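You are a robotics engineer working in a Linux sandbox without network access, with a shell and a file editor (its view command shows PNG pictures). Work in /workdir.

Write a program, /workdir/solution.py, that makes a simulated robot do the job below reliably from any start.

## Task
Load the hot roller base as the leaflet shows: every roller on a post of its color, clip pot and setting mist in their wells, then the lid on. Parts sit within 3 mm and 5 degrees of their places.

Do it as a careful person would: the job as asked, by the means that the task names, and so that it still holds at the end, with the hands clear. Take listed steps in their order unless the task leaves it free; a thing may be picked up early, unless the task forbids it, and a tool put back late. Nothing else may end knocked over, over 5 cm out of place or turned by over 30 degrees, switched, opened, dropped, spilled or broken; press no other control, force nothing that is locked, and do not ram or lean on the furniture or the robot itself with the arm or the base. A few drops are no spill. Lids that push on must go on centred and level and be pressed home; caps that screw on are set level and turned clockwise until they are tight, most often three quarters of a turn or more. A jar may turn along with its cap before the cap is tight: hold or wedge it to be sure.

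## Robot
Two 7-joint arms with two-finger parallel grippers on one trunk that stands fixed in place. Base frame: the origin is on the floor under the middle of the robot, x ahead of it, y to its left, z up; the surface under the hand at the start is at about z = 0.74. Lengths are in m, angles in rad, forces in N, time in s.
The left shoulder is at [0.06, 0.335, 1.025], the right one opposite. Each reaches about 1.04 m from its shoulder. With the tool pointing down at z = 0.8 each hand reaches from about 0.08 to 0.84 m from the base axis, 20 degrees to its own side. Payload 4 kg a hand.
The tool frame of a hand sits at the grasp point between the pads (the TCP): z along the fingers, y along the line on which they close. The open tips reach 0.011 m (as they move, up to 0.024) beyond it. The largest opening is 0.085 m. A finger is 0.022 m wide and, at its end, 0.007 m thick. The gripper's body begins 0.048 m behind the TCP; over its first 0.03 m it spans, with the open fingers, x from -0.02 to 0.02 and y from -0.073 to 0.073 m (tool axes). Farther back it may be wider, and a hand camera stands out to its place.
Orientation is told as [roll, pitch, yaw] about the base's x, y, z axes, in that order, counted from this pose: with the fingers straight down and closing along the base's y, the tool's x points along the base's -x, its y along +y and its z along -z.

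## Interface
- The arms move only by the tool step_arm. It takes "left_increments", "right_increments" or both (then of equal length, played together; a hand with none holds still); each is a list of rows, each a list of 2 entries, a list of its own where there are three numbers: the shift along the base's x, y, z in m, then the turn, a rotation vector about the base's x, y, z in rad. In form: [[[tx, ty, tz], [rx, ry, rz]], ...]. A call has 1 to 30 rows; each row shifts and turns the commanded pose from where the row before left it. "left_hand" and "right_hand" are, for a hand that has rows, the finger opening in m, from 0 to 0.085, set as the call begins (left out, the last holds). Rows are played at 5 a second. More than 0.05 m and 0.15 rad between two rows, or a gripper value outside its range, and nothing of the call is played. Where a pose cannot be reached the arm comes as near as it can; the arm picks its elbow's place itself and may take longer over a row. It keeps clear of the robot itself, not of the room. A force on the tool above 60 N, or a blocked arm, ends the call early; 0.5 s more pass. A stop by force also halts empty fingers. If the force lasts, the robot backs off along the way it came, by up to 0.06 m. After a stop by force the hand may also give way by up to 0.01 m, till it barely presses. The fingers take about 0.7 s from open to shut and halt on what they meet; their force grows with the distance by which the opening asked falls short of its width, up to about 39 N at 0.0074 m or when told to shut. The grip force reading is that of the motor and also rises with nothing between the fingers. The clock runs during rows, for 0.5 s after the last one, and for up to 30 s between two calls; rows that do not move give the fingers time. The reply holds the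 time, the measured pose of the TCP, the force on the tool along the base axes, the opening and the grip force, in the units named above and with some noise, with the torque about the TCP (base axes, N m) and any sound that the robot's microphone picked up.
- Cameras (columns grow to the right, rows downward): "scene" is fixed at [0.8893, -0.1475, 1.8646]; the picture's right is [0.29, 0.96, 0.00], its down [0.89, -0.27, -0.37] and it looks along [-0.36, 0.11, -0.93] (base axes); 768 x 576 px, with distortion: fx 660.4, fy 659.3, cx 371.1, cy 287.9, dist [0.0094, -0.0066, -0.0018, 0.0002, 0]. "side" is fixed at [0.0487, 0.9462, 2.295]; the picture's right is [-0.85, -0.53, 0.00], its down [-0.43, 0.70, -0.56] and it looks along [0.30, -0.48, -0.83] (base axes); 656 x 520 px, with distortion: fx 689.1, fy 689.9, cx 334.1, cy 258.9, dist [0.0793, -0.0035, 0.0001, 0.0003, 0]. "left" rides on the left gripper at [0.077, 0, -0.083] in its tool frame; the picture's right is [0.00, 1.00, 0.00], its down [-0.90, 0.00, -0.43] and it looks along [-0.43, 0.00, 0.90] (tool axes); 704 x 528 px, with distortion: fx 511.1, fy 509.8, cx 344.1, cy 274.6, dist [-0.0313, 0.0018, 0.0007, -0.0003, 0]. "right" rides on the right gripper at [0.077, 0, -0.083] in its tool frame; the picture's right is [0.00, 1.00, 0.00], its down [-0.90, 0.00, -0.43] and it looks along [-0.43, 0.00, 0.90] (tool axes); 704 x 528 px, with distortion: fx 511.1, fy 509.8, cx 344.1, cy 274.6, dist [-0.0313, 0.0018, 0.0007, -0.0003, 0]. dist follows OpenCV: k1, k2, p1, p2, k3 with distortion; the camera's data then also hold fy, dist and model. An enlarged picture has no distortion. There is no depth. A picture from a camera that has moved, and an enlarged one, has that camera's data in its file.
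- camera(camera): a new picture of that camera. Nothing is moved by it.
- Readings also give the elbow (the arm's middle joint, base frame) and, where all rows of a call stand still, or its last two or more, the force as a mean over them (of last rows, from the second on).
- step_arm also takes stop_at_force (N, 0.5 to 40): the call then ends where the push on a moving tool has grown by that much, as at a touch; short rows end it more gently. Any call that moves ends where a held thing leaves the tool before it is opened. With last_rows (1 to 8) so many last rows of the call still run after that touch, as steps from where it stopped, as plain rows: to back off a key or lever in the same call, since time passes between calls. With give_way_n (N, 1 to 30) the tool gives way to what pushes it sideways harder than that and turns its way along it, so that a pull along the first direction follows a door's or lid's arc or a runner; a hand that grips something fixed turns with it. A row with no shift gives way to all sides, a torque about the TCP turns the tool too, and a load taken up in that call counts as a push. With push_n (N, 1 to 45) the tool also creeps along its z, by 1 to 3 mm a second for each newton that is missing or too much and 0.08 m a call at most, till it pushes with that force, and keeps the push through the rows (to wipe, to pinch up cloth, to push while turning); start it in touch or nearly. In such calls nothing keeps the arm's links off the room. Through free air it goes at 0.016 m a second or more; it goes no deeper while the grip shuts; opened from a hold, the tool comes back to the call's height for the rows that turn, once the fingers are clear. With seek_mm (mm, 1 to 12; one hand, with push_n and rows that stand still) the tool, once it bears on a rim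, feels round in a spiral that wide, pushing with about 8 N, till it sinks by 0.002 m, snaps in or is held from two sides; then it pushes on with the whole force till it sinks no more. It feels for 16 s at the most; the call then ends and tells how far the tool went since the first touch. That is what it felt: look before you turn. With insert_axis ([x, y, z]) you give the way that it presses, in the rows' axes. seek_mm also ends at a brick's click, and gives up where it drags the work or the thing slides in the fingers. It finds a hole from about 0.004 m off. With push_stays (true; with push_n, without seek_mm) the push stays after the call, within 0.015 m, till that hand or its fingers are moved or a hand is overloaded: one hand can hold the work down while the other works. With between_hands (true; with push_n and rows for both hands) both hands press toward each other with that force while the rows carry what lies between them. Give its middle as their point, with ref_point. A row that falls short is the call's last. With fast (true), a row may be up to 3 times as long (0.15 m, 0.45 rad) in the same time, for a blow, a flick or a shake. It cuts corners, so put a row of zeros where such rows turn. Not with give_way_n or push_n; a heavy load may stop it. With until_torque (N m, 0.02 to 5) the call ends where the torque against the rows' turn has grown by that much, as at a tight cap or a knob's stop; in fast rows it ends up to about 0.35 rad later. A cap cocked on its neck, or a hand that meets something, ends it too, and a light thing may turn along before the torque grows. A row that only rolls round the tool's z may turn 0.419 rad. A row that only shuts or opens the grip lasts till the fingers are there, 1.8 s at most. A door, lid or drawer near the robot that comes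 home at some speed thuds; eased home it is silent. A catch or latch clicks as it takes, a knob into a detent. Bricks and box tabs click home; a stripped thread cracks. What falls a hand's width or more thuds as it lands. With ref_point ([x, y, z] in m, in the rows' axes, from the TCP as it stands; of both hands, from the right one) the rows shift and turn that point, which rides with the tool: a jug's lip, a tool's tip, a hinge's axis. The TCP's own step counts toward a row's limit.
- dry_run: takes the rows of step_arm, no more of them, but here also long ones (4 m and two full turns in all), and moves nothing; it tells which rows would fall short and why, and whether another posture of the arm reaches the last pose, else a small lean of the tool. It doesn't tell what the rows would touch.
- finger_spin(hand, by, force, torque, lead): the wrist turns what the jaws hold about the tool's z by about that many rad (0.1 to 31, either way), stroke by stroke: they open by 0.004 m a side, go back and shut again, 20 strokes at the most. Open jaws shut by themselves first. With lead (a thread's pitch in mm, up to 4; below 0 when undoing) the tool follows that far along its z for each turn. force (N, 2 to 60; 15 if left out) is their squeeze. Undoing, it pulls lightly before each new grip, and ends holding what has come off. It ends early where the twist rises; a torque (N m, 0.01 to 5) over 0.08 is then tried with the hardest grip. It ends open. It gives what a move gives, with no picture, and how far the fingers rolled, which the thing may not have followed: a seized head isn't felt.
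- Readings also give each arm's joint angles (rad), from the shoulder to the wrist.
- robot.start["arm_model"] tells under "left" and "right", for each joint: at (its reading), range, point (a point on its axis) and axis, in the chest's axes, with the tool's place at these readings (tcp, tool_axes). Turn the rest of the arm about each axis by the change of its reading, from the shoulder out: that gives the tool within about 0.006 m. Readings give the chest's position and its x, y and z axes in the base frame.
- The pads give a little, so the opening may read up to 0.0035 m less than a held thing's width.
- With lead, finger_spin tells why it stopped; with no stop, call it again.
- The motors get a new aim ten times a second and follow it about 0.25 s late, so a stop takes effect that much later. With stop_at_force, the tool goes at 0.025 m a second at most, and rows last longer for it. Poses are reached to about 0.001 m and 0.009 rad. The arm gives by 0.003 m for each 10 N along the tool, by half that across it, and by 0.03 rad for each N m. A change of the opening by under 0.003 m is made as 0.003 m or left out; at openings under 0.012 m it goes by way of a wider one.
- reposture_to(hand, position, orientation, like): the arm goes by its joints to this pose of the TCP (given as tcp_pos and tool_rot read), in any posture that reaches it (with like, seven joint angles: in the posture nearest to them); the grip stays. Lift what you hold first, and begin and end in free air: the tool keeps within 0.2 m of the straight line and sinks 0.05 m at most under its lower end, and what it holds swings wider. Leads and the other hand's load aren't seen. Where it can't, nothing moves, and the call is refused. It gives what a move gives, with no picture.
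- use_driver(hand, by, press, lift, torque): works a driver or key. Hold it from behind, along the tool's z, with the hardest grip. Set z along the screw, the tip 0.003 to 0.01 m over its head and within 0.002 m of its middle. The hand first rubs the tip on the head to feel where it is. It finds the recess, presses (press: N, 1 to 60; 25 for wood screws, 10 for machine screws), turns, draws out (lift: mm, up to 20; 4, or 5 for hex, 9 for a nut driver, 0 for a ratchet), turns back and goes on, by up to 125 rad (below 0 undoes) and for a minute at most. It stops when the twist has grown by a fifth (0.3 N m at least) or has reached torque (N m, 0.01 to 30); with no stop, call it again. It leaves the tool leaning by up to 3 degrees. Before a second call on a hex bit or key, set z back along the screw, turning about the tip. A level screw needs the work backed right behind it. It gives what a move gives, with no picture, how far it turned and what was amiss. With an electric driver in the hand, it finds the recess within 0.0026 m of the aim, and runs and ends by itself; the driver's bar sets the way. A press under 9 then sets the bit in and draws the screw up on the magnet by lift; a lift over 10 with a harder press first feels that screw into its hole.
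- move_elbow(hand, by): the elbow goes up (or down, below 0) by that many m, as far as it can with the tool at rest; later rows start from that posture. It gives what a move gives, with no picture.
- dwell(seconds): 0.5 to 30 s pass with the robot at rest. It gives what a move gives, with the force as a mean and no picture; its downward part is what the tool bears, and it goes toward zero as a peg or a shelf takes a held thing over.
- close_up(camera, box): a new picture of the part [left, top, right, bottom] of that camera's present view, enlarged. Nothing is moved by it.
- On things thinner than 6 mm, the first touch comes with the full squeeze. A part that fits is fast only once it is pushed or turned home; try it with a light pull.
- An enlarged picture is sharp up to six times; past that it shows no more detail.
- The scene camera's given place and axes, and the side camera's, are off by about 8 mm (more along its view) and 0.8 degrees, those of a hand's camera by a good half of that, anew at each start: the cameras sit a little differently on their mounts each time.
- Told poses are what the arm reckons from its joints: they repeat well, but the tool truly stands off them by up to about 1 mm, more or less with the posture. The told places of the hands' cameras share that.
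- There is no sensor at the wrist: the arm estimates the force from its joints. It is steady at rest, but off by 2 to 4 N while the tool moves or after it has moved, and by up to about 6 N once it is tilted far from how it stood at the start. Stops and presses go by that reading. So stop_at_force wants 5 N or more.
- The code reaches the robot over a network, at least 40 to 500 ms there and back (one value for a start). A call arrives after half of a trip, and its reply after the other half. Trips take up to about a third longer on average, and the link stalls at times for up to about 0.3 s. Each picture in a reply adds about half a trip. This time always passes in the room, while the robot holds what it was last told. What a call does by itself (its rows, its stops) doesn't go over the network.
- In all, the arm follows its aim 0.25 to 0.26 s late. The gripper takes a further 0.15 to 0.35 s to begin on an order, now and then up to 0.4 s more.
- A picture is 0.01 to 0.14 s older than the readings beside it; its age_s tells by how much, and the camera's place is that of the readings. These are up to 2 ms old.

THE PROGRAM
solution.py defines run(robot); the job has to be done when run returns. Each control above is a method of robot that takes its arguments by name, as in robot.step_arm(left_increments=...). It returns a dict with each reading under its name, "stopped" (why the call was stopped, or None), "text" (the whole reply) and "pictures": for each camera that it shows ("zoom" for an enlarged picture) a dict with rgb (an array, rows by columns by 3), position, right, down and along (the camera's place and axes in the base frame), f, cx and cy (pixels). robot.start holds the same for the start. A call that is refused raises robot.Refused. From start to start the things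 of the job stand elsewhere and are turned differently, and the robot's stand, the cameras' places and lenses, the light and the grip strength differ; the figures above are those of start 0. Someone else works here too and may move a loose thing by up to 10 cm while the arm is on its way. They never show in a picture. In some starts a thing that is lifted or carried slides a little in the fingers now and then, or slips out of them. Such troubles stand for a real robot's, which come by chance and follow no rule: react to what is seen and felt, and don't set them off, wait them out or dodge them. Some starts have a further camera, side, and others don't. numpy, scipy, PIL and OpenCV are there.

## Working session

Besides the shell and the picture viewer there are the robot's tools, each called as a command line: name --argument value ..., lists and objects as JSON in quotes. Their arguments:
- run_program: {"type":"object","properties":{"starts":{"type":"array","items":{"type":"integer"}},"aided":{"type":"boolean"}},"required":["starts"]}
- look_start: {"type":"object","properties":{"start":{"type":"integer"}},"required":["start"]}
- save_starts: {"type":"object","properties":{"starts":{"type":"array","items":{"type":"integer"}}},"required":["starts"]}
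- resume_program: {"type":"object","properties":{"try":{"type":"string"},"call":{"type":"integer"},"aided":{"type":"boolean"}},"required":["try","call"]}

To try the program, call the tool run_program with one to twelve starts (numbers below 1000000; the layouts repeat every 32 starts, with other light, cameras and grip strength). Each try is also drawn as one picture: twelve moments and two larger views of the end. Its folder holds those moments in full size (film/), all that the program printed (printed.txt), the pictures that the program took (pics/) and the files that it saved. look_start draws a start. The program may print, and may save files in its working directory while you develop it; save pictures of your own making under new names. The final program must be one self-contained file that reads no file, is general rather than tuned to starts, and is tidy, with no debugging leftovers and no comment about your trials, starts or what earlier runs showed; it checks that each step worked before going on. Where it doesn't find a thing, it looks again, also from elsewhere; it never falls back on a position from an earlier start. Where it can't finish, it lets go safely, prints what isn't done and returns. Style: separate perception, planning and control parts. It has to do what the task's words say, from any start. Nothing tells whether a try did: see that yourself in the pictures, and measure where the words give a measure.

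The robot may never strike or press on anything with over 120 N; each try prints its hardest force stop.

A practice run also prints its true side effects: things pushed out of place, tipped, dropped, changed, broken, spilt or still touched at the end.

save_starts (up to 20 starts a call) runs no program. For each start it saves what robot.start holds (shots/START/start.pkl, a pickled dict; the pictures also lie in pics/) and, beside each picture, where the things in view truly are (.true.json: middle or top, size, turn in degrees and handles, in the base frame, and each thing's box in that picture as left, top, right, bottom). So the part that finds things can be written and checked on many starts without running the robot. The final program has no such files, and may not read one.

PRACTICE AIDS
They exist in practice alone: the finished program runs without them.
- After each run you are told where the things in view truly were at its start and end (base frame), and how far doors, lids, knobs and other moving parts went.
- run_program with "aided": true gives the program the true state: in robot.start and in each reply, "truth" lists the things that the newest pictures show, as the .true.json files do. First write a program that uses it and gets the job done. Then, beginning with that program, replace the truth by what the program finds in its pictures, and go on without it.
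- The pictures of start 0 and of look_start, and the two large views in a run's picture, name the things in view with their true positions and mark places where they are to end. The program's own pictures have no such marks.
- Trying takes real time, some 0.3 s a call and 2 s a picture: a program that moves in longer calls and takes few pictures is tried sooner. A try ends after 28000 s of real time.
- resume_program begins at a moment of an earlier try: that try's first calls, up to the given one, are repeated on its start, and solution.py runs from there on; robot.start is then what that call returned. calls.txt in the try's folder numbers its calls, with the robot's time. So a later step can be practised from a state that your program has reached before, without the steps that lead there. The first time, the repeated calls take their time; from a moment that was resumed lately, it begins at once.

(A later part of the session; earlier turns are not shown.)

```bash
cd /workdir; sed -n 1,330p src/e_job.py
```

```text
# ======================================================================================
# The job
# ======================================================================================

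TRIES = 12
TOUCH_FORCE = 8.0
SEATING_FORCE = 14.0
HOVER = 0.06
STAND_OFF = 0.05
OVERVIEW = 0.40
LID_LEEWAYS = (0.002, 0.002, 0.0027)    # how far off centre the lid may sit, each time that it is put on
# A fit or a plan that has nothing to go on raises one of the last three.
SETBACKS = (Setback, ValueError, IndexError, cv2.error)


class Job:
    def __init__(self, robot):
        self.arms = [Arm(robot, side) for side in ("left", "right")]
        self.arm = self.arms[0]  # the one that is at work; the other is parked
        self.scene = Scene()
        self.load = None         # what that arm carries
        self.mishap = None       # where a part was lost, or would not go in
        self.tried = []          # tool poses that have been tried for the part that is due
        self.misses = 0          # how often a part has missed its slot
        self.lid_is_on = False

    def run(self):
        self.prepare()
        for _ in range(3):
            for kind in KINDS:
                while self.scene.open_slots(kind):
                    self.persist(f"the {kind.name}", self.put_in, kind)
            self.persist("the check of the load", self.inspect_base)
            if len(self.scene.filled) == len(SLOTS):
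                self.persist("the lid", self.put_lid_on)
                return
        raise Stuck("the parts do not stay in the base")

    def persist(self, name, step, *arguments):
        """Do a step, starting it afresh after each setback."""
        for _ in range(TRIES):
            try:
                return step(*arguments)
            except SETBACKS as setback:
                print(f"{name}: {setback}; trying again")
                self.free_hand()
        raise Stuck(f"{name} did not work out")

    def left_to_do(self):
        counts = [(len(self.scene.open_slots(kind)), kind.name) for kind in KINDS]
        return [f"{count} x {name}" for count, name in counts if count] + ([] if self.lid_is_on else ["lid"])

    # ---- getting about ----------------------------------------------------------------

    def clear_height(self, *goals):
        """A height of the tool at which it, and what it carries, passes over everything."""
        hanging = [0.03]
        if self.arm.gripped:
            hanging += [tool.p[2] - self.load.hull(tool)[:, 2].min() for tool in (self.arm.pose, *goals)]
        return self.scene.table + TALLEST + HEADROOM + max(hanging)

    def go(self, goal, opening=None):
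        """Take the tool to a pose by way of free air: straight where that is safe for the joints."""
        arm = self.arm
        near = np.linalg.norm(goal.p - arm.pose.p) < 0.15 and goal.angle_to(arm.pose) < deg(12)
        holds_lid = self.load and self.load.kind is None
        if holds_lid or not arm.wound_up and (near or arm.reach.goes_straight(arm.pose, goal)):
            with suppress(OutOfReach):
                arm.travel(goal, self.clear_height(goal), opening)
                if not arm.wound_up or holds_lid or goal.p[2] > self.scene.table + SWING_HEIGHT:
                    return
        self.swing(goal)
        arm.travel(goal, self.clear_height(goal), opening)

    def swing(self, goal):
        """Go up, and by the joints to above the goal."""
        height = self.scene.table + SWING_HEIGHT
        with suppress(OutOfReach):
            self.arm.rise(self.clear_height())
            self.arm.rise(height)
        self.arm.swing_to(self.arm.reach.over(goal, max(height, goal.p[2])))

    def park(self):
        self.swing(parking(self.arm.reach, self.scene.table))

    def use(self, arm):
        if self.arm is not arm:
            self.park()
        self.arm = arm

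    def both_arms(self):
        """The arm that is at work, then the other."""
        return sorted(self.arms, key=lambda arm: arm is not self.arm)

    def look(self):
        view = self.arm.look()
        if self.arm.gripped:
            kind, pose = self.load.kind, view.tool @ self.load.hold
            view.hide(handle_hull(pose, 0.002) if kind is None else part_hull(kind, pose, 0.001))
        return view

    def look_from(self, pose):
        with suppress(OutOfReach):
            self.go(pose, None if self.load else FULL_OPENING)
        return self.look()

    def look_at(self, target, distance=OVERVIEW, heading=None):
        return self.look_from(plan_look(self.arm.reach, target, distance, heading))

    def look_round(self, target, distance):
        """Views of the target from several sides; none if no arm gets round it."""
        for arm in self.both_arms():
            poses = plan_views(arm.reach, self.scene, target, distance)
            if poses:
                self.use(arm)
                return [self.look_from(pose) for pose in poses]
        return []

    def close_on(self, kind, pose, width):
        """Grip what stands between the fingers, and lift it clear."""
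        self.arm.grip(width)
        self.load = Load(kind, self.arm.pose.inverse() @ pose, pose)
        self.arm.rise(self.clear_height(), step=0.025)

    def put_down(self, tool):
        """Lower the load until it rests, about at this pose of the tool, and let go of it."""
        self.go(tool.shifted(UP * 0.02))
        self.arm.feel_to(tool.shifted(-UP * 0.008), TOUCH_FORCE)
        self.let_go()

    def let_go(self):
        self.arm.ease_off()
        self.arm.release(self.arm.gripped + ROOM_TO_LEAVE)
        self.load = None

    def free_hand(self):
        """Put back what the hand still holds, and lift the hand clear."""
        arm, load = self.arm, self.load
        if load and load.kind:
            self.mishap = arm.pose.p
        try:
            if arm.gripped:
                self.put_down(load.origin @ load.hold.inverse())
                if load.kind:
                    self.scene.things.append(Thing(load.kind, load.origin))
        except Setback as setback:
            print(f"putting it back: {setback}")
        try:
            if self.load:
                self.load = None
                arm.release(arm.gap + SQUEEZE + ROOM_TO_LEAVE)
            arm.rise(self.clear_height())
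        except Setback as setback:
            print(f"lifting the hand: {setback}")

    # ---- finding things ---------------------------------------------------------------

    def prepare(self):
        """Clear the view, set up both cameras on the base, and find the lid and the loose parts."""
        scene = self.scene
        for arm in self.arms:
            self.arm = arm
            self.persist("parking", self.park)
        self.persist("setting up the right camera", self.calibrate, self.arms[1])
        with suppress(*SETBACKS):
            self.search_lid()
        self.persist("setting up the left camera", self.calibrate, self.arms[0])
        self.persist("the survey", self.survey)
        laid_out = [*scene.base.apply(block(BASE_HALF, 0, 0)), *(thing.pose.p for thing in scene.things)]
        scene.back = max(point[0] for point in laid_out)

    def search_base(self, free_tilt=False):
        """Find the base, wherever it stands, and measure it from above."""
        scene = self.scene
        level = scene.table + DECK_HEIGHT
        places = sorted(search_places(self.arm.reach, level), key=lambda place: abs(place[1]) + abs(place[0] - 0.6))
        for place in ([] if scene.base is None else [scene.base.p]) + places:
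            for _ in range(3):
                view = self.look_at(place)
                if free_tilt:
                    self.arm.gains = white_balance([view.picture])
                    view = self.arm.view_of(view.picture)
                fit = find_base(view, scene, free_tilt)
                if fit is None:
                    break
                if np.linalg.norm((fit.pose.p - place)[:2]) < 0.07:
                    scene.base = Pose.level([*fit.pose.p[:2], level], fit.pose.yaw)
                    return
                place = fit.pose.at_height(level).p
        raise Setback("the base is not to be seen")

    def calibrate(self, arm):
        """Learn how the camera really sits on the hand, from the base seen from several sides."""
        self.use(arm)
        scene, arm.mount = self.scene, np.zeros(6)
        self.search_base(free_tilt=True)
        views = [self.look_from(pose) for pose in plan_calibration(arm.reach, scene.base.p)]
        arm.gains = white_balance([view.picture for view in views])
        views = [arm.view_of(view.picture) for view in views]
        found = [(view, find_base(view, scene, free_tilt=True)) for view in views]
        found = [(view, fit.pose) for view, fit in found if fit and fit.hits.sum() > 150]
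        if len(found) < 3:
            raise Setback("too few views show the base")
        mount, base, error = solve_mount(*zip(*found))
        if error > 1.5:
            raise Setback("the views of the base disagree")
        arm.mount, scene.base = mount, base

    def take_note(self, view):
        note_things(self.scene, view)
        self.scene.clutter = np.vstack([self.scene.clutter, find_clutter(view, self.scene.table)])

    def sweep(self, *first):
        """Look over the table, place by place, noting what stands there. Yields each view."""
        scene = self.scene
        for arm in self.both_arms():
            for place in [*first, *search_places(arm.reach, scene.table + LARGE.height)]:
                self.use(arm)
                view = self.look_at(place)
                self.take_note(view)
                yield view
            first = ()

    def survey(self):
        for _ in self.sweep():
            if not any(map(self.scene.missing, KINDS)):
                return

    def search_parts(self, near, enough):
        """Look for the parts that are missing, standing or fallen, until enough have been found."""
        scene, examined = self.scene, []
        for view in self.sweep(near):
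            for kind in filter(scene.missing, KINDS):
                places = [place for place in find_patches(view, scene, kind)
                          if not any(kind is other and np.linalg.norm(place - seen) < 0.03 for other, seen in examined)]
                for place in sorted(places, key=lambda place: np.linalg.norm(place - near))[:3]:
                    if scene.missing(kind) and not enough():
                        examined.append((kind, place))
                        self.examine(self.look_round(place, 0.29), kind, place)
            if enough():
                return

    def examine(self, views, kind, place):
        """Add the part that the views show near a place to the scene, if there is one."""
        for view in views:
            note_things(self.scene, view)
        thing = locate_part(views, self.scene, kind, place) if views else None
        if thing:
            self.scene.things.append(thing)

    def follow_base(self, view):
        """Update the base from a view. Returns whether it stands about where it was."""
        fit = track_base(view, self.scene, self.scene.base, 0.003)
        if fit.support() < 0.5 or fit.hits.sum() < 30:
            return False
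        self.scene.base = fit.pose
        return True

    def inspect_base(self):
        """See from several sides which slots are filled, and whether anything lies between them."""
        scene = self.scene
        views = self.look_round(scene.base.p + UP * POST_HEIGHT, 0.31)
        if not any([self.follow_base(view) for view in views]):
            self.search_base()
            raise Setback("the base has been moved")
        for slot in SLOTS:
            votes = [slot_is_filled(view, scene.base, slot) for view in views]
            if votes.count(True) > votes.count(False):
                scene.filled.add(slot)
            elif votes.count(False) > votes.count(True):
                scene.filled.discard(slot)
        scene.things += find_on_deck(views, scene)
        for kind, view in product(KINDS, views):
            for place in find_patches(view, scene, kind)[:3]:
                if scene.on_base(place):
                    self.examine(views, kind, place)

    # ---- parts that have fallen -------------------------------------------------------

    def put_in_order(self, kind):
        """After a mishap find every part and stand it up; see to it that one of this kind is at hand."""
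        scene, searches = self.scene, 0
        for _ in range(16):
            if self.mishap is not None:
                near = np.array([*self.mishap[:2], scene.table + LARGE.radius])
                if scene.on_base(near, 0.08):
                    self.inspect_base()
                if any(map(scene.missing, KINDS)):
                    self.search_parts(near, lambda: not any(map(scene.missing, KINDS)))
                self.mishap = None
            elif scene.strays():
                self.rescue(max(scene.strays(), key=lambda thing: thing.middle[2]))
            elif scene.open_slots(kind) and not scene.loose(kind):
                self.search_parts(scene.base.p, lambda: scene.loose(kind))
                if not scene.loose(kind):
                    searches += 1
                    if searches == 3:
                        raise Stuck(f"a {kind.name} is not to be found")
                    self.mishap = scene.base.p
            else:
                return
        raise Setback("the fallen parts will not stand")

    def rescue(self, thing):
        """Pick up an awkward part and put it down on a bare spot, upright if this grip allows it."""
        scene = self.scene
        self.mishap = thing.middle
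        try:
            arm, thing, plan, spots = self.choose_rescue(thing, self.look_for_room())
            self.use(arm)
            self.tried.append(plan.tool)
            self.reach_for_fallen(thing, plan)
        finally:
            scene.things = scene.without(thing).things
        self.close_on(thing.kind, thing.pose, plan.width)
        plan = plan_set_down(arm.reach, scene, self.load, spots)
        if plan is None:
            raise Setback("there is no room to put a fallen part down")
        self.mishap = self.load.hull(plan.tool).mean(0)
        self.put_down(plan.tool)
        self.tried.clear()
        arm.rise(self.clear_height(), step=0.02)

    def look_for_room(self):
        """Bare spots along the near side of the table."""
        scene, bare = self.scene, []
        for pose in plan_room_views(self.arm.reach, scene.table):
            view = self.look_from(pose)
```

```bash
cd /workdir; sed -n 330,621p src/e_job.py
```

```text
            view = self.look_from(pose)
            self.take_note(view)
            bare += list(find_bare_spots(view, scene.table + TRAY_FLOOR))
        return bare

    def choose_rescue(self, thing, bare):
        """The arm, the part, the grasp and the spots: for the part itself, or else for a neighbour in the way."""
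        scene, arms = self.scene, self.both_arms()
        near = [other for other in scene.without(thing).things if np.linalg.norm(other.middle - thing.middle) < 0.09]
        near.sort(key=lambda other: np.linalg.norm(other.middle - thing.middle))
        for part, least_clearance in [(thing, -0.001), (thing, -0.004), *((other, -0.001) for other in near)]:
            away = [spot for spot in bare if part is thing or np.linalg.norm(spot - thing.middle) > 0.12]
            spots = choose_spots([arm.reach for arm in arms], scene, part.kind, away)
            for arm in arms:
                plan = plan_rescue(arm.reach, scene, part, spots, self.tried, least_clearance)
                if plan:
                    return arm, part, plan, spots
        raise Setback("the hand cannot get at a part")

    def reach_for_fallen(self, thing, plan):
        """Lower the open fingers round a fallen part."""
        arm = self.arm
        room = np.clip(ROOM_TO_LEAVE + 2 * (plan.clearance - 0.001), 0.004, ROOM_TO_TAKE)
        self.go(plan.tool.shifted(way_out(plan.tool) * APPROACH + UP * 0.04), plan.width + room)
        shift = follow_fallen(self.look(), self.scene, thing)
        if shift is None:
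            raise Setback("a fallen part has rolled on")
        thing.pose, tool = thing.pose.shifted(shift), plan.tool.shifted(shift)
        before = tool.shifted(way_out(tool) * APPROACH)
        blocked = arm.feel_to(before, TOUCH_FORCE) and arm.pose.p[2] > before.p[2] + 0.003
        if not blocked and arm.feel_to(tool, TOUCH_FORCE):
            # The fingers may come to rest on the tray's rim and still reach down to the part's middle.
            blocked = arm.pose.p[2] > tool.p[2] + 0.008
            arm.ease_off()
        if blocked:
            raise Setback("the fingers met something on the way down")

    # ---- rollers, pot and mist --------------------------------------------------------

    def put_in(self, kind):
        """Put one part of this kind into one of its slots."""
        scene = self.scene
        self.put_in_order(kind)
        if scene.open_slots(kind):
            slot = scene.next_slot(kind)
            self.fetch(slot)
            self.insert(slot)
        self.tried.clear()

    def choose(self, slot):
        """The arm, the part and the grasp that suit the slot best."""
        scene = self.scene
        for arm in self.both_arms():
            plans = [(thing, plan_fetch(arm.reach, scene, thing, slot, self.tried)) for thing in scene.loose(slot.kind)]
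            plans = [(thing, plan) for thing, plan in plans if plan and plan.clearance > -0.002]
            if plans:
                return (arm, *max(plans, key=lambda item: item[1].merit))
        if scene.loose(slot.kind):
            self.rescue(scene.loose(slot.kind)[0])
        raise Setback("none was to be had where it stood")

    def fetch(self, slot):
        """Take a part for the slot, after a close look at it and at what stands round it."""
        scene, kind, unseen = self.scene, slot.kind, []
        opening = 2 * kind.radius + ROOM_TO_TAKE
        for _ in range(8):
            arm, thing, plan = self.choose(slot)
            self.use(arm)
            top = thing.pose.p
            self.go(plan.tool.shifted(UP * (HOVER + kind.grip)), opening)
            if thing not in note_things(scene, self.look()):
                self.tried.append(plan.tool)
                unseen.append(thing)
                if unseen.count(thing) > 2:
                    scene.things = scene.without(thing).things
                continue
            tool = plan.tool.shifted(thing.pose.p - top)
            clearance = Obstacles(scene, thing).clearance(tool.apply(hand_points(opening)))
            if np.linalg.norm(thing.pose.p - top) < 0.008 and clearance > min(plan.clearance - 0.001, 0.003):
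                self.tried.append(tool)
                if self.reach_for(thing, tool):
                    break
        else:
            raise Setback("it is not where it was seen")
        scene.things.remove(thing)
        self.mishap = thing.middle
        self.close_on(kind, thing.pose, 2 * kind.radius)
        self.mishap = None
        self.measure_hold(track_held)

    def reach_for(self, thing, tool):
        """Lower the open fingers round an upright part. Returns whether it is still there."""
        arm, kind = self.arm, thing.kind
        arm.move(tool.shifted(UP * (kind.grip + 0.032)), step=0.02)
        top = track_top(self.look(), kind, thing.pose.p, 0.002)
        if top is None or np.linalg.norm(top - thing.pose.p) > 0.003:
            return False
        if arm.feel_to(tool, TOUCH_FORCE) and arm.pose.p[2] > tool.p[2] + 0.003:
            raise Setback("the fingers met something on the way down")
        fit = track_held_top(self.look(), kind, thing.pose)
        if fit.support(0) < 0.5 or np.linalg.norm((fit.pose.p - thing.pose.p)[:2]) > 0.005:
            return False
        thing.pose = Pose(fit.pose.p)
        return True

    def measure_hold(self, track):
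        view = self.arm.look()
        fit = track(view, self.load.kind, view.tool @ self.load.hold)
        if fit.support(0) < 0.5:
            raise Setback("it does not sit in the fingers as it should")
        self.load.hold = view.tool.inverse() @ fit.pose

    def measure_hold_aside(self, side):
        """Measure the hold beside the base, where no ring of its own colour lies behind the part."""
        arm, base = self.arm, self.scene.base
        place = base.apply([0.06 * side, 0.12 * np.sign(base.local(arm.reach.shoulder)[1]), 0])
        self.go(arm.reach.nearest(Pose([*place[:2], self.clear_height()], arm.pose.R)))
        self.measure_hold(track_held)

    def sight_slot(self, slot):
        """Bring the held part up to its slot and see that both are as thought. Returns the heading."""
        arm, scene, kind = self.arm, self.scene, slot.kind
        base_confirmed = hold_confirmed = False
        for _ in range(6):
            hold, seat = self.load.hold, scene.base.apply(slot.seat)
            plan = plan_upright(arm.reach, Obstacles(scene, slot), kind, hold, seat, ROOM_TO_LEAVE, self.tried)
            if plan is None or plan.clearance < -0.002:
                raise Setback("the hand has no room at its place")
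            heading = tool_angles(plan.tool.R)[0]
            stand_off = turn(UP * heading) @ [-STAND_OFF, 0, carrying_height(scene.table, kind) - seat[2]]
            view = self.look_from(arm.reach.nearest(plan.tool.shifted(stand_off)))
            if not (self.follow_base(view) or base_confirmed):
                self.search_base()
                base_confirmed = np.linalg.norm(scene.base.apply(slot.seat) - seat) < 0.003
            elif not hold_confirmed and has_slid(arm.view_of(view.picture), kind, view.tool @ hold):
                self.measure_hold_aside(0)
                change = hold.inverse() @ self.load.hold
                hold_confirmed = np.linalg.norm(change.p) < 0.001 and change.lean < deg(2)
            else:
                return heading
        self.tried.append(plan.tool)
        raise Setback("it will not stay put over its place")

    def lower_into(self, slot, heading, offset):
        """Lower the held part onto its slot. Returns whether it went all the way in."""
        arm, scene, kind = self.arm, self.scene, slot.kind
        seat = scene.base.apply(slot.seat)
        depth = slot.entry + kind.height - slot.seat[2]
        tool = upright_tool(self.load.hold, seat + offset, heading)
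        self.go(tool.shifted(UP * (carrying_height(scene.table, kind) - seat[2])))
        arm.settle(tool.shifted(UP * (depth + 0.007)))
        for force in (TOUCH_FORCE, SEATING_FORCE):
            arm.feel_to(tool.shifted(-UP * 0.004), force)
            # A well shades what stands in it, so there a touch at its full depth tells more than a picture.
            if kind.post or abs(arm.pose.p[2] - tool.p[2]) > 0.002:
                self.measure_hold(track_held_top)
            tool = upright_tool(self.load.hold, seat + offset, heading)
            miss = (arm.pose @ self.load.hold).p - seat
            # Pressed harder onto its rim, the pot would swing in the fingers, and its cap hides how far.
            on_rim = miss[2] > depth - 0.004 and (arm.force[2] > 4 or kind is POT)
            if on_rim or np.linalg.norm(miss[:2]) > 0.0045:
                break
            if miss[2] < 0.003:
                return not base_has_moved(self.look(), scene)
        return False

    def insert(self, slot):
        """Put the held part into its slot, let go once it is home, and see that it sits there."""
        arm, scene = self.arm, self.scene
        for attempt in range(4):
            heading = self.sight_slot(slot)
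            miss = turn(UP * (heading + self.misses * deg(137))) @ [0.002 * (attempt > 1), 0, 0]
            if self.lower_into(slot, heading, miss):
                break
            self.misses += 1
            self.tried.append(arm.pose)
            self.measure_hold_aside((-1) ** attempt)
        else:
            raise Setback("it does not go in")
        self.let_go()
        scene.filled.add(slot)
        arm.rise(self.clear_height() + 0.01, step=0.025)
        if slot_is_filled(self.look(), scene.base, slot) is False:
            scene.filled.remove(slot)
            self.mishap = arm.pose.p
            raise Setback("it did not stay in its place")

    # ---- the lid ----------------------------------------------------------------------

    def search_lid(self):
        """Find the lid: level on the table, or however it has come to rest."""
        scene = self.scene
        height = scene.table + LID_HEIGHT
        for arm in self.both_arms():
            self.use(arm)
            for place in ([] if scene.lid is None else [scene.lid.p]) + search_places(arm.reach, height):
                view = self.look_at(place, 0.36)
                fit = find_lid(view, height)
                for guess in [] if fit else find_handles(view, height + 0.03)[:2]:
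                    views = self.look_round(guess.p - UP * 0.03, 0.35)
                    fit = views and locate_lid(views, view, guess)
                    if fit:
                        break
                if fit:
                    scene.lid = fit.pose
                    return
        raise Setback("it is not to be seen")

    def put_lid_on(self):
        scene = self.scene
        if scene.lid is not None:
            self.use(min(self.arms, key=lambda arm: np.linalg.norm(scene.lid.p - arm.reach.shoulder)))
        self.search_lid()
        for leeway in LID_LEEWAYS:
            if not lid_is_home(scene.base, scene.lid, leeway):
                self.fetch_lid()
                self.seat_lid()
            self.measure_lid()
            if lid_is_home(scene.base, scene.lid, leeway):
                self.lid_is_on = True
                return
        raise Setback("it does not sit in its place")

    def fetch_lid(self):
        scene = self.scene
        plans = ((arm, plan_lid(arm.reach, scene)) for arm in self.both_arms())
        arm, plan = next((item for item in plans if item[1]), (None, None))
        if plan is None:
            raise Setback("it is out of reach")
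        self.use(arm)
        grip, width = plan
        self.go((scene.lid @ grip).shifted(UP * 0.07), width + 0.02)
        fit = track_lid([self.look()], scene.lid, 0.003)
        if fit.support(0) < 0.5:
            raise Setback("it is not where it was seen")
        scene.lid = fit.pose
        tool = scene.lid @ grip
        arm.settle(tool.shifted(scene.lid.axis * 0.03))
        if arm.feel_to(tool, TOUCH_FORCE) and arm.pose.p[2] > tool.p[2] + 0.006:
            raise Setback("the fingers met something on the way down")
        self.close_on(None, scene.lid, width)

    def seat_lid(self):
        arm, scene, load = self.arm, self.scene, self.load
        for _ in range(4):
            place = plan_lid_place(arm.reach, scene, load.hold.inverse())
            if place is None:
                raise Setback("the base is out of reach")
            view = self.look_from((place @ load.hold.inverse()).shifted(UP * lid_lift(scene.table, place)))
            if not self.follow_base(view):
                self.search_base()
                continue
            for height in (0.045, 0.02):
                view = arm.look()
                load.hold = view.tool.inverse() @ track_held_lid(view, view.tool @ load.hold).pose
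                self.follow_base(view)
                place = min(lid_places(scene.base), key=place.angle_to)
                tool = place @ load.hold.inverse()
                if arm.feel_to(tool.shifted(UP * height), TOUCH_FORCE) and arm.force[2] > 4:
                    break
                arm.settle(tool.shifted(UP * height), angle=0.004)
            else:
                arm.feel_to(tool.shifted(-UP * 0.004), SEATING_FORCE)
            if arm.pose.p[2] - tool.p[2] < 0.004:
                break
        else:
            raise Setback("it does not go on")
        self.let_go()
        scene.lid = place
        arm.rise(arm.pose.p[2] + 0.06, step=0.02)

    def measure_lid(self):
        scene = self.scene
        fit = track_lid(self.look_round(scene.lid.p - UP * 0.04, 0.35) or [self.look_at(scene.lid.p, 0.30)],
                        scene.lid, 0.003, free_tilt=True)
        scene.lid = fit.pose
        if fit.support(0) < 0.5:
            raise Setback("it is not where it was put")


def run(robot):
    job = Job(robot)
    try:
        job.run()
    except Stuck as reason:
        print(f"Giving up: {reason}.")
    job.free_hand()
    try:
        job.park()
    except Setback as setback:
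        print(f"Parking: {setback}.")
    print("Not done: " + ", ".join(job.left_to_do()) if job.left_to_do() else "The base is loaded and the lid is on.")
```

```bash
cd /workdir; ls runs | tail -20; ls runs/038*; cat runs/038*/printed.txt | tail -40; cat dev/probe.py; cat dev/drophook.py; cat dev/devtail.py
```

```text
032_start223
032_start226
032_start228
032_start230
032_start99
033_start232
033_start233
033_start234
033_start235
033_start236
033_start237
033_start238
033_start239
033_start240
033_start241
034_start234
035_start234
036_start234
037_start0
038_start234
calls.txt
film
film.png
printed.txt
solution.py
[-35.27086095  59.93138537   0.        ] [ 0.14521939 -0.42633241  0.13027087]
REFUSED [ 1.24  0.57  0.    1.78 -1.29 -0.56  0.9 ] it found no way there; nothing moved
ok [1.016, 0.597, -0.326, 1.789, 1.883, 0.712, -2.171] [0.189, 0.1329, 1.3742] None

def run(robot):
    job = Job(robot); arm = job.arms[0]; reach = arm.reach
    def go(goal, like=True):
        k = dict(like=reach.posture(goal).tolist()) if like else {}
        try:
            r = robot.reposture_to(hand='left', position=goal.p.tolist(), orientation=Rotation.from_matrix(goal.R @ TOOL_AT_ZERO).as_euler("xyz").tolist(), **k)
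        except robot.Refused as e:
            return print('REFUSED', np.round(k.get('like', 0), 2), str(e))
        print('ok', r['left_joint angles'], r['left_elbow'], r['stopped'])
        return True
    axes = Rotation.from_euler("xyz", [0.0, 1.046, 2.526]).as_matrix() @ TOOL_AT_ZERO
    goal = Pose([0.424, -0.246, 1.0], axes)
    print(np.degrees(tool_angles(axes)), reach.wrist(goal))
    go(goal) or go(goal, False)

# ---- development: drop parts on purpose ----
_insert = Job.insert
_dropped = set()
def _drop_insert(job, slot):
    arm, scene, kind = job.arm, job.scene, slot.kind
    rng = _state.setdefault('rng', np.random.default_rng(int(abs(arm.robot.start['left_joint angles'][1]) * 1e5) + SEED))
    key = SLOTS.index(slot)
    if key not in _dropped:
        _dropped.add(key)
        if rng.random() < (0.95 if kind.cap else P_DROP):
            a, b = arm.pose.p, scene.base.apply(slot.seat)
            u = rng.choice([0, rng.random(), 1], p=[0.3, 0.35, 0.35])
            p = a + u * (b - a) + rng.normal(size=3) * 0.015
            h, t, r = tool_angles(arm.pose.R)
            job.go(arm.reach.nearest(Pose([p[0], p[1], a[2]], tool_axes(h + rng.normal() * 0.3, t + rng.uniform(-0.3, 0.4), rng.uniform(-0.25, 0.25)))))
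            arm.release(arm.gripped + 0.006)
            _log('DROP', kind.name, _f(arm.pose.p))
            raise Setback('DROPPED')
    return _insert(job, slot)
Job.insert = _drop_insert
SEED, P_DROP = 0, 0.3


# ---- development logging ----
import functools, time, traceback, sys
_LOG = []
_state = dict(n=0, t=0.0, truth={})
def _log(*a):
    _LOG.append(f"[{_state['n']:3d} {_state['t']:6.1f}] " + ' '.join(str(x) for x in a))
def _f(v, k=1000, d=1): return '(' + ' '.join(f'{x*k:.{d}f}' for x in np.ravel(v)) + ')'
class _Spy:
    def __init__(s, r):
        s.r = r; s.start = r.start; s.Refused = r.Refused; s._truth(r.start)
    def _truth(s, r):
        T = r.get('truth') or []
        _state['now'] = T
        for t in T:
            old = _state['truth'].setdefault(t['name'], [])
            key = (*t['centre'], t['tilt'])
            if not any(np.abs(np.array(key[:3]) - o[:3]).max() < 0.0025 and abs(key[3] - o[3]) < 3 for o in old):
                old.append(np.array(key))
                if _state['n']: _log('    TRUTH', t['name'], t['centre'], 'yaw', t['yaw'], 'tilt', t['tilt'])
    def __getattr__(s, name):
        def call(**k):
            try: r = getattr(s.r, name)(**k)
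            except s.r.Refused as e:
                _log('REFUSED', name, str(e)[:200]); raise
            _state['n'] += 1; _state['t'] = r.get('time_s', _state['t'])
            if name == 'step_arm':
                side = 'left' if 'left_increments' in k else 'right'
                extra = [l for l in r['text'].split('\n') if not l.startswith(('left_', 'right_', 'chest', 'time', 'truth')) and 'allow a turn' not in l and l.strip()]
                aim = _state.setdefault(side, np.array(s.start[side + '_tcp_pos'])) + np.sum([x[0] for x in k[side + '_increments']], 0)
                e = np.array(r[side + '_tcp_pos']) - aim
                _state[side] = np.array(r[side + '_tcp_pos']) if r['stopped'] or extra else aim
                _log(side[0], 'e', _f(e), len(k[side + '_increments']), 'F' if 'stop_at_force' in k else '', _f(r[side + '_tcp_pos']), 'f', _f(r[side + '_force'], 1), 'gap', r[side + '_finger_gap'], 'j', _f(r[side + '_joint angles'],1), r['stopped'] or '', ' '.join(extra)[:150])
            else:
                if name == 'reposture_to':
                    _state[k['hand']] = np.array(r[k['hand'] + '_tcp_pos'])
                    _log(name, k['hand'], _f(r[k['hand'] + '_tcp_pos']), 'j', _f(r[k['hand'] + '_joint angles'], 1), r['stopped'] or '')
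                else: _log(name, *k.values()); s._truth(r)
            return r
        return call
def _wrap(name, show, owner=None):
    f = getattr(owner, name) if owner else globals()[name]
    @functools.wraps(f)
    def g(*a, **k):
        r = f(*a, **k)
        try: _log('  ', name, show(r, *a, **k))
        except ZeroDivisionError: pass
        except Exception as e: _log('  ', name, 'logerr', repr(e))
        return r
    setattr(owner, name, g) if owner else globals().__setitem__(name, g)
def _fit(f): return 'None' if f is None else f"{_f(f.pose.p)} yaw {np.degrees(f.pose.yaw):.2f} ax {_f(f.pose.axis[:2],57.3)} hits {int(f.hits.sum())}/{int(f.seen.sum())} first {int(f.hits[0])}/{int(f.seen[0])}"
for _n in ('find_base', 'find_lid', 'track_lid'): _wrap(_n, lambda r, *a, **k: _fit(r))
_wrap('track_held', lambda r, v, k, e: f"{k.name} {_fit(r)} d {_f((r.pose.p-e.p)@v.tool.R)}")
_wrap('track_held_lid', lambda r, v, e: f"{_fit(r)} {r.hits} {r.seen} d {_f((r.pose.p-e.p)@e.R)} sp {_f(r.spread,1000,2)}")
_wrap('track_held_top', lambda r, v, k, e: f"{k.name} {_fit(r)} d {_f((r.pose.p-e.p)@v.tool.R)}")
_wrap('base_has_moved', lambda r, v, s: f"{r} {_fit(track_base(v, s, s.base, 0.002))}")
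_wrap('has_slid', lambda r, *a: r)
_wrap('slot_is_filled', lambda r, v, b, s: f"{SLOTS.index(s)} {r}" if r is not (s in _state['job'].scene.filled) or sys._getframe(2).f_code.co_name=='insert' else 1/0)
_init = Job.__init__
def _new_init(s, r): _state['job'] = s; _init(s, r)
Job.__init__ = _new_init
_wrap('white_balance', lambda r, p: _f(r,1,3))
_wrap('solve_mount', lambda r, v, b: f"n {len(v)} {_f(r[0])} base {_f(r[1].p)} {np.degrees(r[1].yaw):.2f} err {r[2]:.2f}")
_wrap('note_things', lambda r, s, v: f"shown {len(r)} known " + ''.join(str(len(s.loose(k))) for k in KINDS))
_wrap('lid_is_home', lambda r, b, l, w: f"{r} {_f(((b @ LID_ON_BASE).inverse() @ l).p)} yaw {np.degrees(wrap(l.yaw-b.yaw,0,np.pi)):.2f} lean {np.degrees(l.lean):.2f}")
_wrap('locate_lid', lambda r, *a: 'None' if r is None else _fit(r) + f' centre {_f(r.pose.apply(-UP*0.054))} tilt {np.degrees(r.pose.lean):.0f}')
_wrap('follow_base', lambda r, j, v: f"{r} {_f(j.scene.base.p)} {np.degrees(j.scene.base.yaw):.2f}", Job)
_wrap('choose', lambda r, j, s, *a: f"slot {SLOTS.index(s)} {r[0].side} {r[1].kind.name} {_f(r[1].pose.p)} angles {_f(tool_angles(r[2].tool.R),57.3,0)} clear {r[2].clearance*1000:.1f}", Job)
_wrap('find_patches', lambda r, v, s, k: f"{k.colour} {' '.join(_f(p,1000,0) for p in r)}" if r else 1/0)
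_wrap('locate_part', lambda r, v, s, k, p: f"{k.name} near {_f(p,1000,0)} -> " + ('None' if r is None else f"mid {_f(r.middle)} ax {_f(r.pose.axis,1,2)}"))
_wrap('shares', lambda r, *a: _f(r,1,2), Silhouettes)
_wrap('dot_contrast', lambda r, *a: f'{r:.2f}')
_wrap('follow_fallen', lambda r, *a: 'None' if r is None else _f(r))
_wrap('find_on_deck', lambda r, *a: ' '.join(t.kind.name + _f(t.pose.p) for t in r) if r else 1/0)
_wrap('choose_spots', lambda r, re, s, k, b: f'{len(r)} of {len(b)}')
_wrap('plan_rescue', lambda r, re, s, t, *a: 'None' if r is None else f"{_f(r.tool.p)} angles {_f(re.angles(r.tool),57.3,0)} w {r.width*1000:.0f} clear {r.clearance*1000:.1f} stand {57.3*standing_tilt(r.tool.inverse()@t.pose):.0f}")
_wrap('plan_set_down', lambda r, re, s, l, *a: 'None' if r is None else f"{_f(r.tool.p)} angles {_f(re.angles(r.tool),57.3,0)} clear {r.clearance*1000:.1f} ax {_f((r.tool@l.hold).axis,1,2)}")
_locate = locate_part
def locate_part(views, scene, kind, place):
    import json
    pose = lambda p: None if p is None else [p.p.tolist(), p.R.tolist()]
    with open('locate.txt', 'a') as f:
        f.write(json.dumps(dict(n=_state['n'], kind=kind.name, place=place.tolist(), base=pose(scene.base), lid=pose(scene.lid), back=float(scene.back),
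                                filled=[SLOTS.index(s) for s in scene.filled], things=[(t.kind.name, pose(t.pose)) for t in scene.things],
                                eyes=[v.pose.p.tolist() for v in views])) + '\n')
    return _locate(views, scene, kind, place)
_print = print
def print(*a):
    if sys.exc_info()[0] in SETBACKS[1:] + (np.linalg.LinAlgError,): _log(traceback.format_exc())
    _log('PRINT', *a); _print(f"[{_state['n']} {_state['t']:.0f}s]", *a)
_run = run
def run(robot):
    t0 = time.process_time()
    try: _run(_Spy(robot))
    except Exception:
        _log(traceback.format_exc()); _print(traceback.format_exc()[-700:])
    _print(f"calls {_state['n']} sim {_state['t']:.0f} cpu {time.process_time()-t0:.0f}")
    open('log.txt', 'w').write('\n'.join(_LOG) + '\n')
_put_lid_on = Job.put_lid_on
def _saving_put_lid_on(job):
    if 'saved' not in _state:
        _state['saved'] = True
        import json
        pose = lambda p: None if p is None else [p.p.tolist(), p.R.tolist()]
        json.dump(dict(n=_state['n'], arm=job.arm.side, mounts=[a.mount.tolist() for a in job.arms], gains=[a.gains.tolist() for a in job.arms],
                       base=pose(job.scene.base), lid=pose(job.scene.lid), back=float(job.scene.back)), open('state.json', 'w'))
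    _put_lid_on(job)
Job.put_lid_on = _saving_put_lid_on
```

```bash
cd /workdir; ls dev; cat dev/n9.py; cat dev/r2.py; cat dev/p1.py; cat dev/lib.py; cat dev/ed.py; cat dev/ev.sh; cat dev/lg.sh
```

```text
b1.py
b2.py
b3.py
b4.py
b5.py
ba.py
c1.py
cam0.py
cols.py
devtail.py
drophook.py
ed.py
ev.sh
fitbase.py
h1.py
h2.py
h3.py
h4.py
h5.py
h6.py
h7.py
io_.py
judge.py
k1.py
k2.py
k3.py
k4.py
k5.py
k6.py
k7.py
l1.py
l2.py
l3.py
lg.sh
lib.py
lidhook.py
lidstat.py
m0.npy
m1.png
m2.png
m2.py
m3.png
meas.py
mini.py
misshook.py
mklid.py
mont.py
n1.py
n2.py
n3.py
n4.py
n5.py
n6.py
n7.py
n8.py
n9.py
p1.py
p2.py
panel.py
probe.py
prof.py
r1.py
r2.py
rect.py
rect2.py
s1.py
s2.py
s3.py
seathook.py
show.py
swinghook.py
t.png
t1.py
t2.png
t2.py
t3.py
t4.py
t5.py
t6.py
t7.py
t8.py
tile.py
unused.py
w1.py
w2.py
w3.py
w4.py
z.py
import re,glob,numpy as np
rows=[]
for f in sorted(glob.glob('/workdir/runs/*/log.txt')):
    run=f.split('/')[-2]
    if run<'015': continue
    for l in open(f):
        m=re.match(r'\[\s*(\d+)\s+[\d.]+\] (l|r|reposture_to l|reposture_to r)\w* .*?\(([-\d. ]+)\)(?: f \(.*?\) gap [\d.]+)? j \((.*?)\)',l)
        if not m: continue
        j=np.array(m[4].split(),float); p=re.findall(r'\(([-\d. ]+)\)',l)[0 if 'repo' in m[2] else 1]
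        e=np.array([0.06+0.4208*np.sin(j[1])*np.cos(j[0]),0.335-0.4208*np.sin(j[1])*np.sin(j[0]),1.025+0.4208*np.cos(j[1])])
        rows.append((np.hypot(e[0],e[1]),run,m[1],m[2][-1],e.round(2),j,p,'leant' in l))
d=np.array([r[0] for r in rows]); print(len(d),np.percentile(d,[0,.01,.1,1,5]).round(3),'leant',[(r[1],r[2]) for r in rows if r[7]])
seen={}
for r in sorted(rows,key=lambda r:r[0]):
    if seen.get(r[1],0)<2 and len(seen)<16: seen[r[1]]=seen.get(r[1],0)+1; print('%.3f'%r[0],*r[1:7])
from r1 import *
from multiprocessing import Pool
R=[Reach(np.array([0.06,s*0.335,1.025])) for s in (1,-1)]
def tray_of(sc):
    P=np.array([t.pose.p for t in sc.things if abs(t.pose.p[2]-t.kind.height-0.744)<0.002])
    c=(P.min(0)+P.max(0))[:2]/2
    return c
def case(i):
    rng=np.random.default_rng(i); s=i%16; sc=scene_of(s); tc=tray_of(sc); nk=rng.integers(0,14); k=SLOTS[nk].kind
    sc.clutter=np.array([[x,y*g,0.81,0.006] for x in np.arange(tc[0]-0.13,tc[0]+0.15,0.01) for g,y0 in ((1,tc[1]+0.17),(-1,0.56)) for y in np.arange(y0,y0+0.1,0.012)])
    for sl in SLOTS[:nk]:
        sc.filled.add(sc.next_slot(sl.kind)); L=sc.loose(sl.kind); sc.things.remove(L[rng.integers(len(L))])
    L=sc.loose(k); t=L[rng.integers(len(L))]; sc.things.remove(t); seat=sc.base.apply(sc.next_slot(k).seat)
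    u=0 if rng.random()<0.6 else rng.random()*1.1
    for _ in range(3000):
        a=rng.uniform(0,7); down=rng.random()<0.05; ax=-UP if down else np.array([np.cos(a),np.sin(a),0])
        m=t.pose.p+u*(seat-t.pose.p)+rng.normal(size=3)*0.04; m[2]=sc.floor(m)+(k.height/2 if down else k.radius)
        th=Thing(k,Pose.along(m+ax*k.height/2,ax))
        pts=np.vstack([th.pose.apply(column(k.radius,-z,-z)) for z in np.linspace(0,k.height,7)]); pts[:,2]=np.maximum(pts[:,2],sc.floor(m)+0.003)
        if Obstacles(sc).clearance(pts)>0 and m[0]<sc.back+0.03: break
    else: return None
    sc.things.append(th)
    bare=[np.array([x,y,0.744]) for x in np.arange(0.36,0.66,0.01) for y in np.arange(-0.25,0.6,0.01) if abs(max(abs(x-tc[0]),abs(y-tc[1]))-0.135)>0.04]
    return sc,th,bare
def work(i):
    c=case(i)
    if c is None: return 'none'
    sc,th,bare=c; k=th.kind; t0=time.time(); txt=f"{i} {k.name[:5]} {'B' if sc.on_base(th.middle) else 'T'} {th.middle[:2].round(2)} {th.pose.axis.round(1)}:"; res=''
    for step in range(8):
        got=None
        spots=choose_spots(R,sc,k,bare)
        for least in (-0.001,):
            for reach in R:
                p=plan_rescue(reach,sc,th,spots,[],least)
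                if p: got=(reach,th,p); break
        if not got:
            for reach in R:
                p=plan_rescue(reach,replace(sc,things=[th]),th,spots,[],-0.001)
                if p: break
            if p:
                pts=p.tool.apply(hand_points(p.width+ROOM_TO_TAKE))
                b=min((o for o in sc.things if o is not th),key=lambda o:Obstacles(replace(sc,things=[o])).clearance(pts))
                for reach in R:
                    p=plan_rescue(reach,sc,b,[x for x in spots if np.linalg.norm(x-th.middle)>0.12],[],-0.001)
                    if p: got=(reach,b,p); spots=[x for x in spots if np.linalg.norm(x-th.middle)>0.12]; res+='n'; break
        if not got:
            for reach in R:
                p=plan_rescue(reach,sc,th,spots,[],-0.004)
                if p: got=(reach,th,p); res+='t'; break
        if not got: return txt+f' FAIL {res} spots {len(spots)} {time.time()-t0:.0f}s'
        reach,o,p=got; sc.things.remove(o); ld=Load(o.kind,p.tool.inverse()@o.pose,o.pose); q=plan_set_down(reach,sc,ld,spots)
        new=Thing(o.kind,q.tool@ld.hold); sc.things.append(new); res+=('L' if reach.side>0 else 'R')
        if o is th:
            th=new
            if th.upright: return txt+f' ok {res} {time.time()-t0:.0f}s'
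    return txt+' FAIL endless '+res
if __name__=='__main__':
    a,b=int(sys.argv[1]),int(sys.argv[2])
    with Pool(2) as p: out=p.map(work,range(a,b),1)
    from collections import Counter
    print(Counter(o.split(' ok ')[1].split()[0] if ' ok ' in o else 'FAIL' for o in out if o!='none'))
    print('mean s',np.mean([float(o.split()[-1][:-1]) for o in out if ' ok ' in o]))
    print('\n'.join(o for o in out if 'FAIL' in o))
from lib import *
np.set_printoptions(suppress=True,precision=2,linewidth=200)
L=Reach(np.array([.06,.335,1.025])); R=Reach(np.array([.06,-.335,1.025]))
for s in range(16):
    T=truth(s); sc=Scene(); t0=time.time()
    for t in T:
        if 'base' in t['name']: sc.base=Pose.level([*t['centre'][:2],0.786],deg(t['yaw']))
        elif 'lid' in t['name']: sc.lid=Pose.level([*t['centre'][:2],0.848],deg(t['yaw']))
        else: sc.things.append(Thing([k for k in KINDS if k.name[:4]==t['name'][:4]][0],Pose([*t['centre'][:2],t['foot_top_z'][1]])))
    o=[]
    for k in KINDS:
        while sc.open_slots(k):
            slot=max(sc.open_slots(k),key=lambda sl:sc.base.apply(sl.mouth)[0])
            P=[(t,plan_fetch(L,sc,t,slot)) for t in sc.loose(k)]; P=[p for p in P if p[1]]
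            if P:
                t,p=max(P,key=lambda p:p[1].merit); sc.things.remove(t); o.append(f"{p.clearance*1000:.0f}/{np.degrees(tool_angles(p.tool.R)[1]):.0f}")
            else: o.append('NONE')
            sc.filled.add(slot)
    pl=plan_lid(R,sc)
    print(s,*o,'lid',pl and np.degrees(tool_angles(pl[0].R)[:2]),[len(set(map(id,plan_calibration(r,sc.base.p)))) for r in (L,R)],f'{time.time()-t0:.1f}s')
import sys,os,glob,json,pickle,time
sys.path.insert(0,'/workdir/dev')
src=''.join(open(f).read() for f in sorted(glob.glob('/workdir/src/[a-e]_*.py')))
open('/tmp/core_mod.py','w').write(src); sys.path.insert(0,'/tmp')
from core_mod import *
from io_ import load
def mkview(f,mount=np.zeros(6),gains=np.ones(3,np.float32),opening=0.085):
    return View(load(f),mount,gains,opening)
def pics(run,cam): return [f for f in sorted(glob.glob(f'/workdir/runs/{run}/pics/*_{cam}.png')) if '/000_' not in f]
def truth(s):
    th={}
    for f in glob.glob(f'/workdir/shots/{s%32}/pics/*.true.json'):
        for t in json.load(open(f))['things']: th[(t['name'],tuple(t['centre']))]=t
    return list(th.values())
def draw(view,pose,outline,im=None,col=(0,255,0)):
    im=np.clip(view.rgb[:,:,::-1],0,255).astype(np.uint8).copy() if im is None else im
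    for e in outline(pose.local(view.pose.p)):
        for u,v in view.project(pose.apply(e.points)): cv2.circle(im,(int(round(u)),int(round(v))),1,col,-1)
    return im
def sheet(ims,cols,out='/workdir/dev/t.png',s=1.0):
    ims=[cv2.resize(i,None,fx=s,fy=s,interpolation=cv2.INTER_AREA) for i in ims]
    while len(ims)%cols: ims.append(ims[0]*0)
    cv2.imwrite(out,np.vstack([np.hstack(ims[i:i+cols]) for i in range(0,len(ims),cols)]))
def picmap(run):
    d='/workdir/runs/'+run
    calls=[int(l.split()[0]) for l in open(d+'/calls.txt') if l.strip().endswith('camera')]
    fs=[f for f in sorted(glob.glob(d+'/pics/*.png'),key=lambda f:int(os.path.basename(f).split('_')[0])) if '/000_' not in f]
    return dict(zip(calls,fs))
import re
def parse(run):
    """yield dict per camera call: n, side, mount, gains, gap, lines"""
    d='/workdir/runs/'+run; M=picmap(run)
    mount={'left':np.zeros(6),'right':np.zeros(6)}; gains={s:np.ones(3,np.float32) for s in mount}; gap={'left':0.085,'right':0.085}
    out={}; side=None
    for l in open(d+'/log.txt'):
        m=re.match(r'\[\s*(\d+)\s+([\d.]+)\] (.*)',l)
        if not m: continue
        n,txt=int(m[1]),m[3]
        if txt.startswith('camera'):
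            side=txt.split()[1]
            if n in M: out[n]=dict(n=n,side=side,mount=mount[side],gains=gains[side],gap=gap[side],lines=[],file=M[n],run=run)
        elif txt[:2] in('l ','r '):
            g=re.search(r'gap ([\d.]+)',txt)
            if g: gap['left' if txt[0]=='l' else 'right']=float(g[1])
        else:
            t=txt.strip()
            if t.startswith('white_balance'): gains[side]=np.float32(re.search(r'\((.*?)\)',t)[1].split())
            if t.startswith('solve_mount'): mount[side]=np.array(re.search(r'\((.*?)\)',t)[1].split(),float)/1000
            if n in out: out[n]['lines'].append(t)
    return out
def vw(c): return mkview(c['file'],c['mount'],c['gains'],c['gap'])
def nums(t,i=0): return np.array(re.findall(r'\(([-\d. ]+)\)',t)[i].split(),float)
KIND={k.name:k for k in KINDS}
def calib(run, side):
    """mount, gains, base from a run's own calibration pictures"""
    f=f'/tmp/calib_{run}_{side}.pkl'
    if os.path.exists(f): return pickle.load(open(f,'rb'))
    fs=pics(run,side)[:7]; P=[load(x) for x in fs]; g=white_balance(P[1:6]); sc=Scene(); found=[]
    for p in P[:6]:
        v=View(p,np.zeros(6),g,0.085); fit=find_base(v,sc,True)
        if fit and fit.hits.sum()>150: found.append((v,fit.pose))
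    m,b,e=solve_mount(*zip(*found)); r=(m,g,(b.p,b.R)); pickle.dump(r,open(f,'wb')); return r
def marks(v,pose,outline,reach=0.0006,gain=1.0):
    im=np.clip(v.rgb[:,:,::-1]*gain,0,255).astype(np.uint8).copy()
    for e in outline(pose.local(v.pose.p)):
        if not len(e.points): continue
        pts,nr,px,good=find_edge(v,pose,e,reach)
        for (u,w),q,g in zip(v.project(pose.apply(pts)),px,good):
            cv2.circle(im,(int(round(u)),int(round(w))),1,(0,255,0) if g else (0,0,255),-1)
    return im

def sub(path, old, new):
    path='/workdir/'+path
    s=open(path).read(); assert s.count(old)==1,(path,old[:60],s.count(old)); open(path,'w').write(s.replace(old,new))
def between(path, start, end, new):
    path='/workdir/'+path
    s=open(path).read(); assert s.count(start)==1,(path,start,s.count(start)); i=s.index(start); j=s.index(end,i) if end else len(s); open(path,'w').write(s[:i]+new+s[j:])
A,B,C,D,E='src/a_model.py','src/b_perception.py','src/c_planning.py','src/d_control.py','src/e_job.py'
#!/bin/bash
# ev.sh run from to : recovery events only
dev/lg.sh $1 $2 $3 ${4:-135} | grep -E "PRINT|DROP|TRUTH|locate_part|shares|dot_con|plan_rescue|plan_set_down|choose_spots|follow_fallen|on_deck|REFUSED|Error|short|find_patches" | sed -E 's/^\[ ?([0-9]+) [0-9.]+\]/\1/; s/ hot roller| roller//; s/TRUTH/T/'
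#!/bin/bash
# lg.sh run from to [width]
awk -v a=$2 -v b=$3 '{n=substr($0,2,index($0,"]")-2); split(n,x," "); if (x[1]+0>=a && x[1]+0<=b) print}' /workdir/runs/$1/log.txt | sed -E 's/ e \([^)]*\)//; s/ j \([^)]*\)//; s/ +/ /g; s/stopped in row ([0-9]+) \((left|right) hand\): the force.*/STOP\1/' | cut -c1-${4:-150}
```

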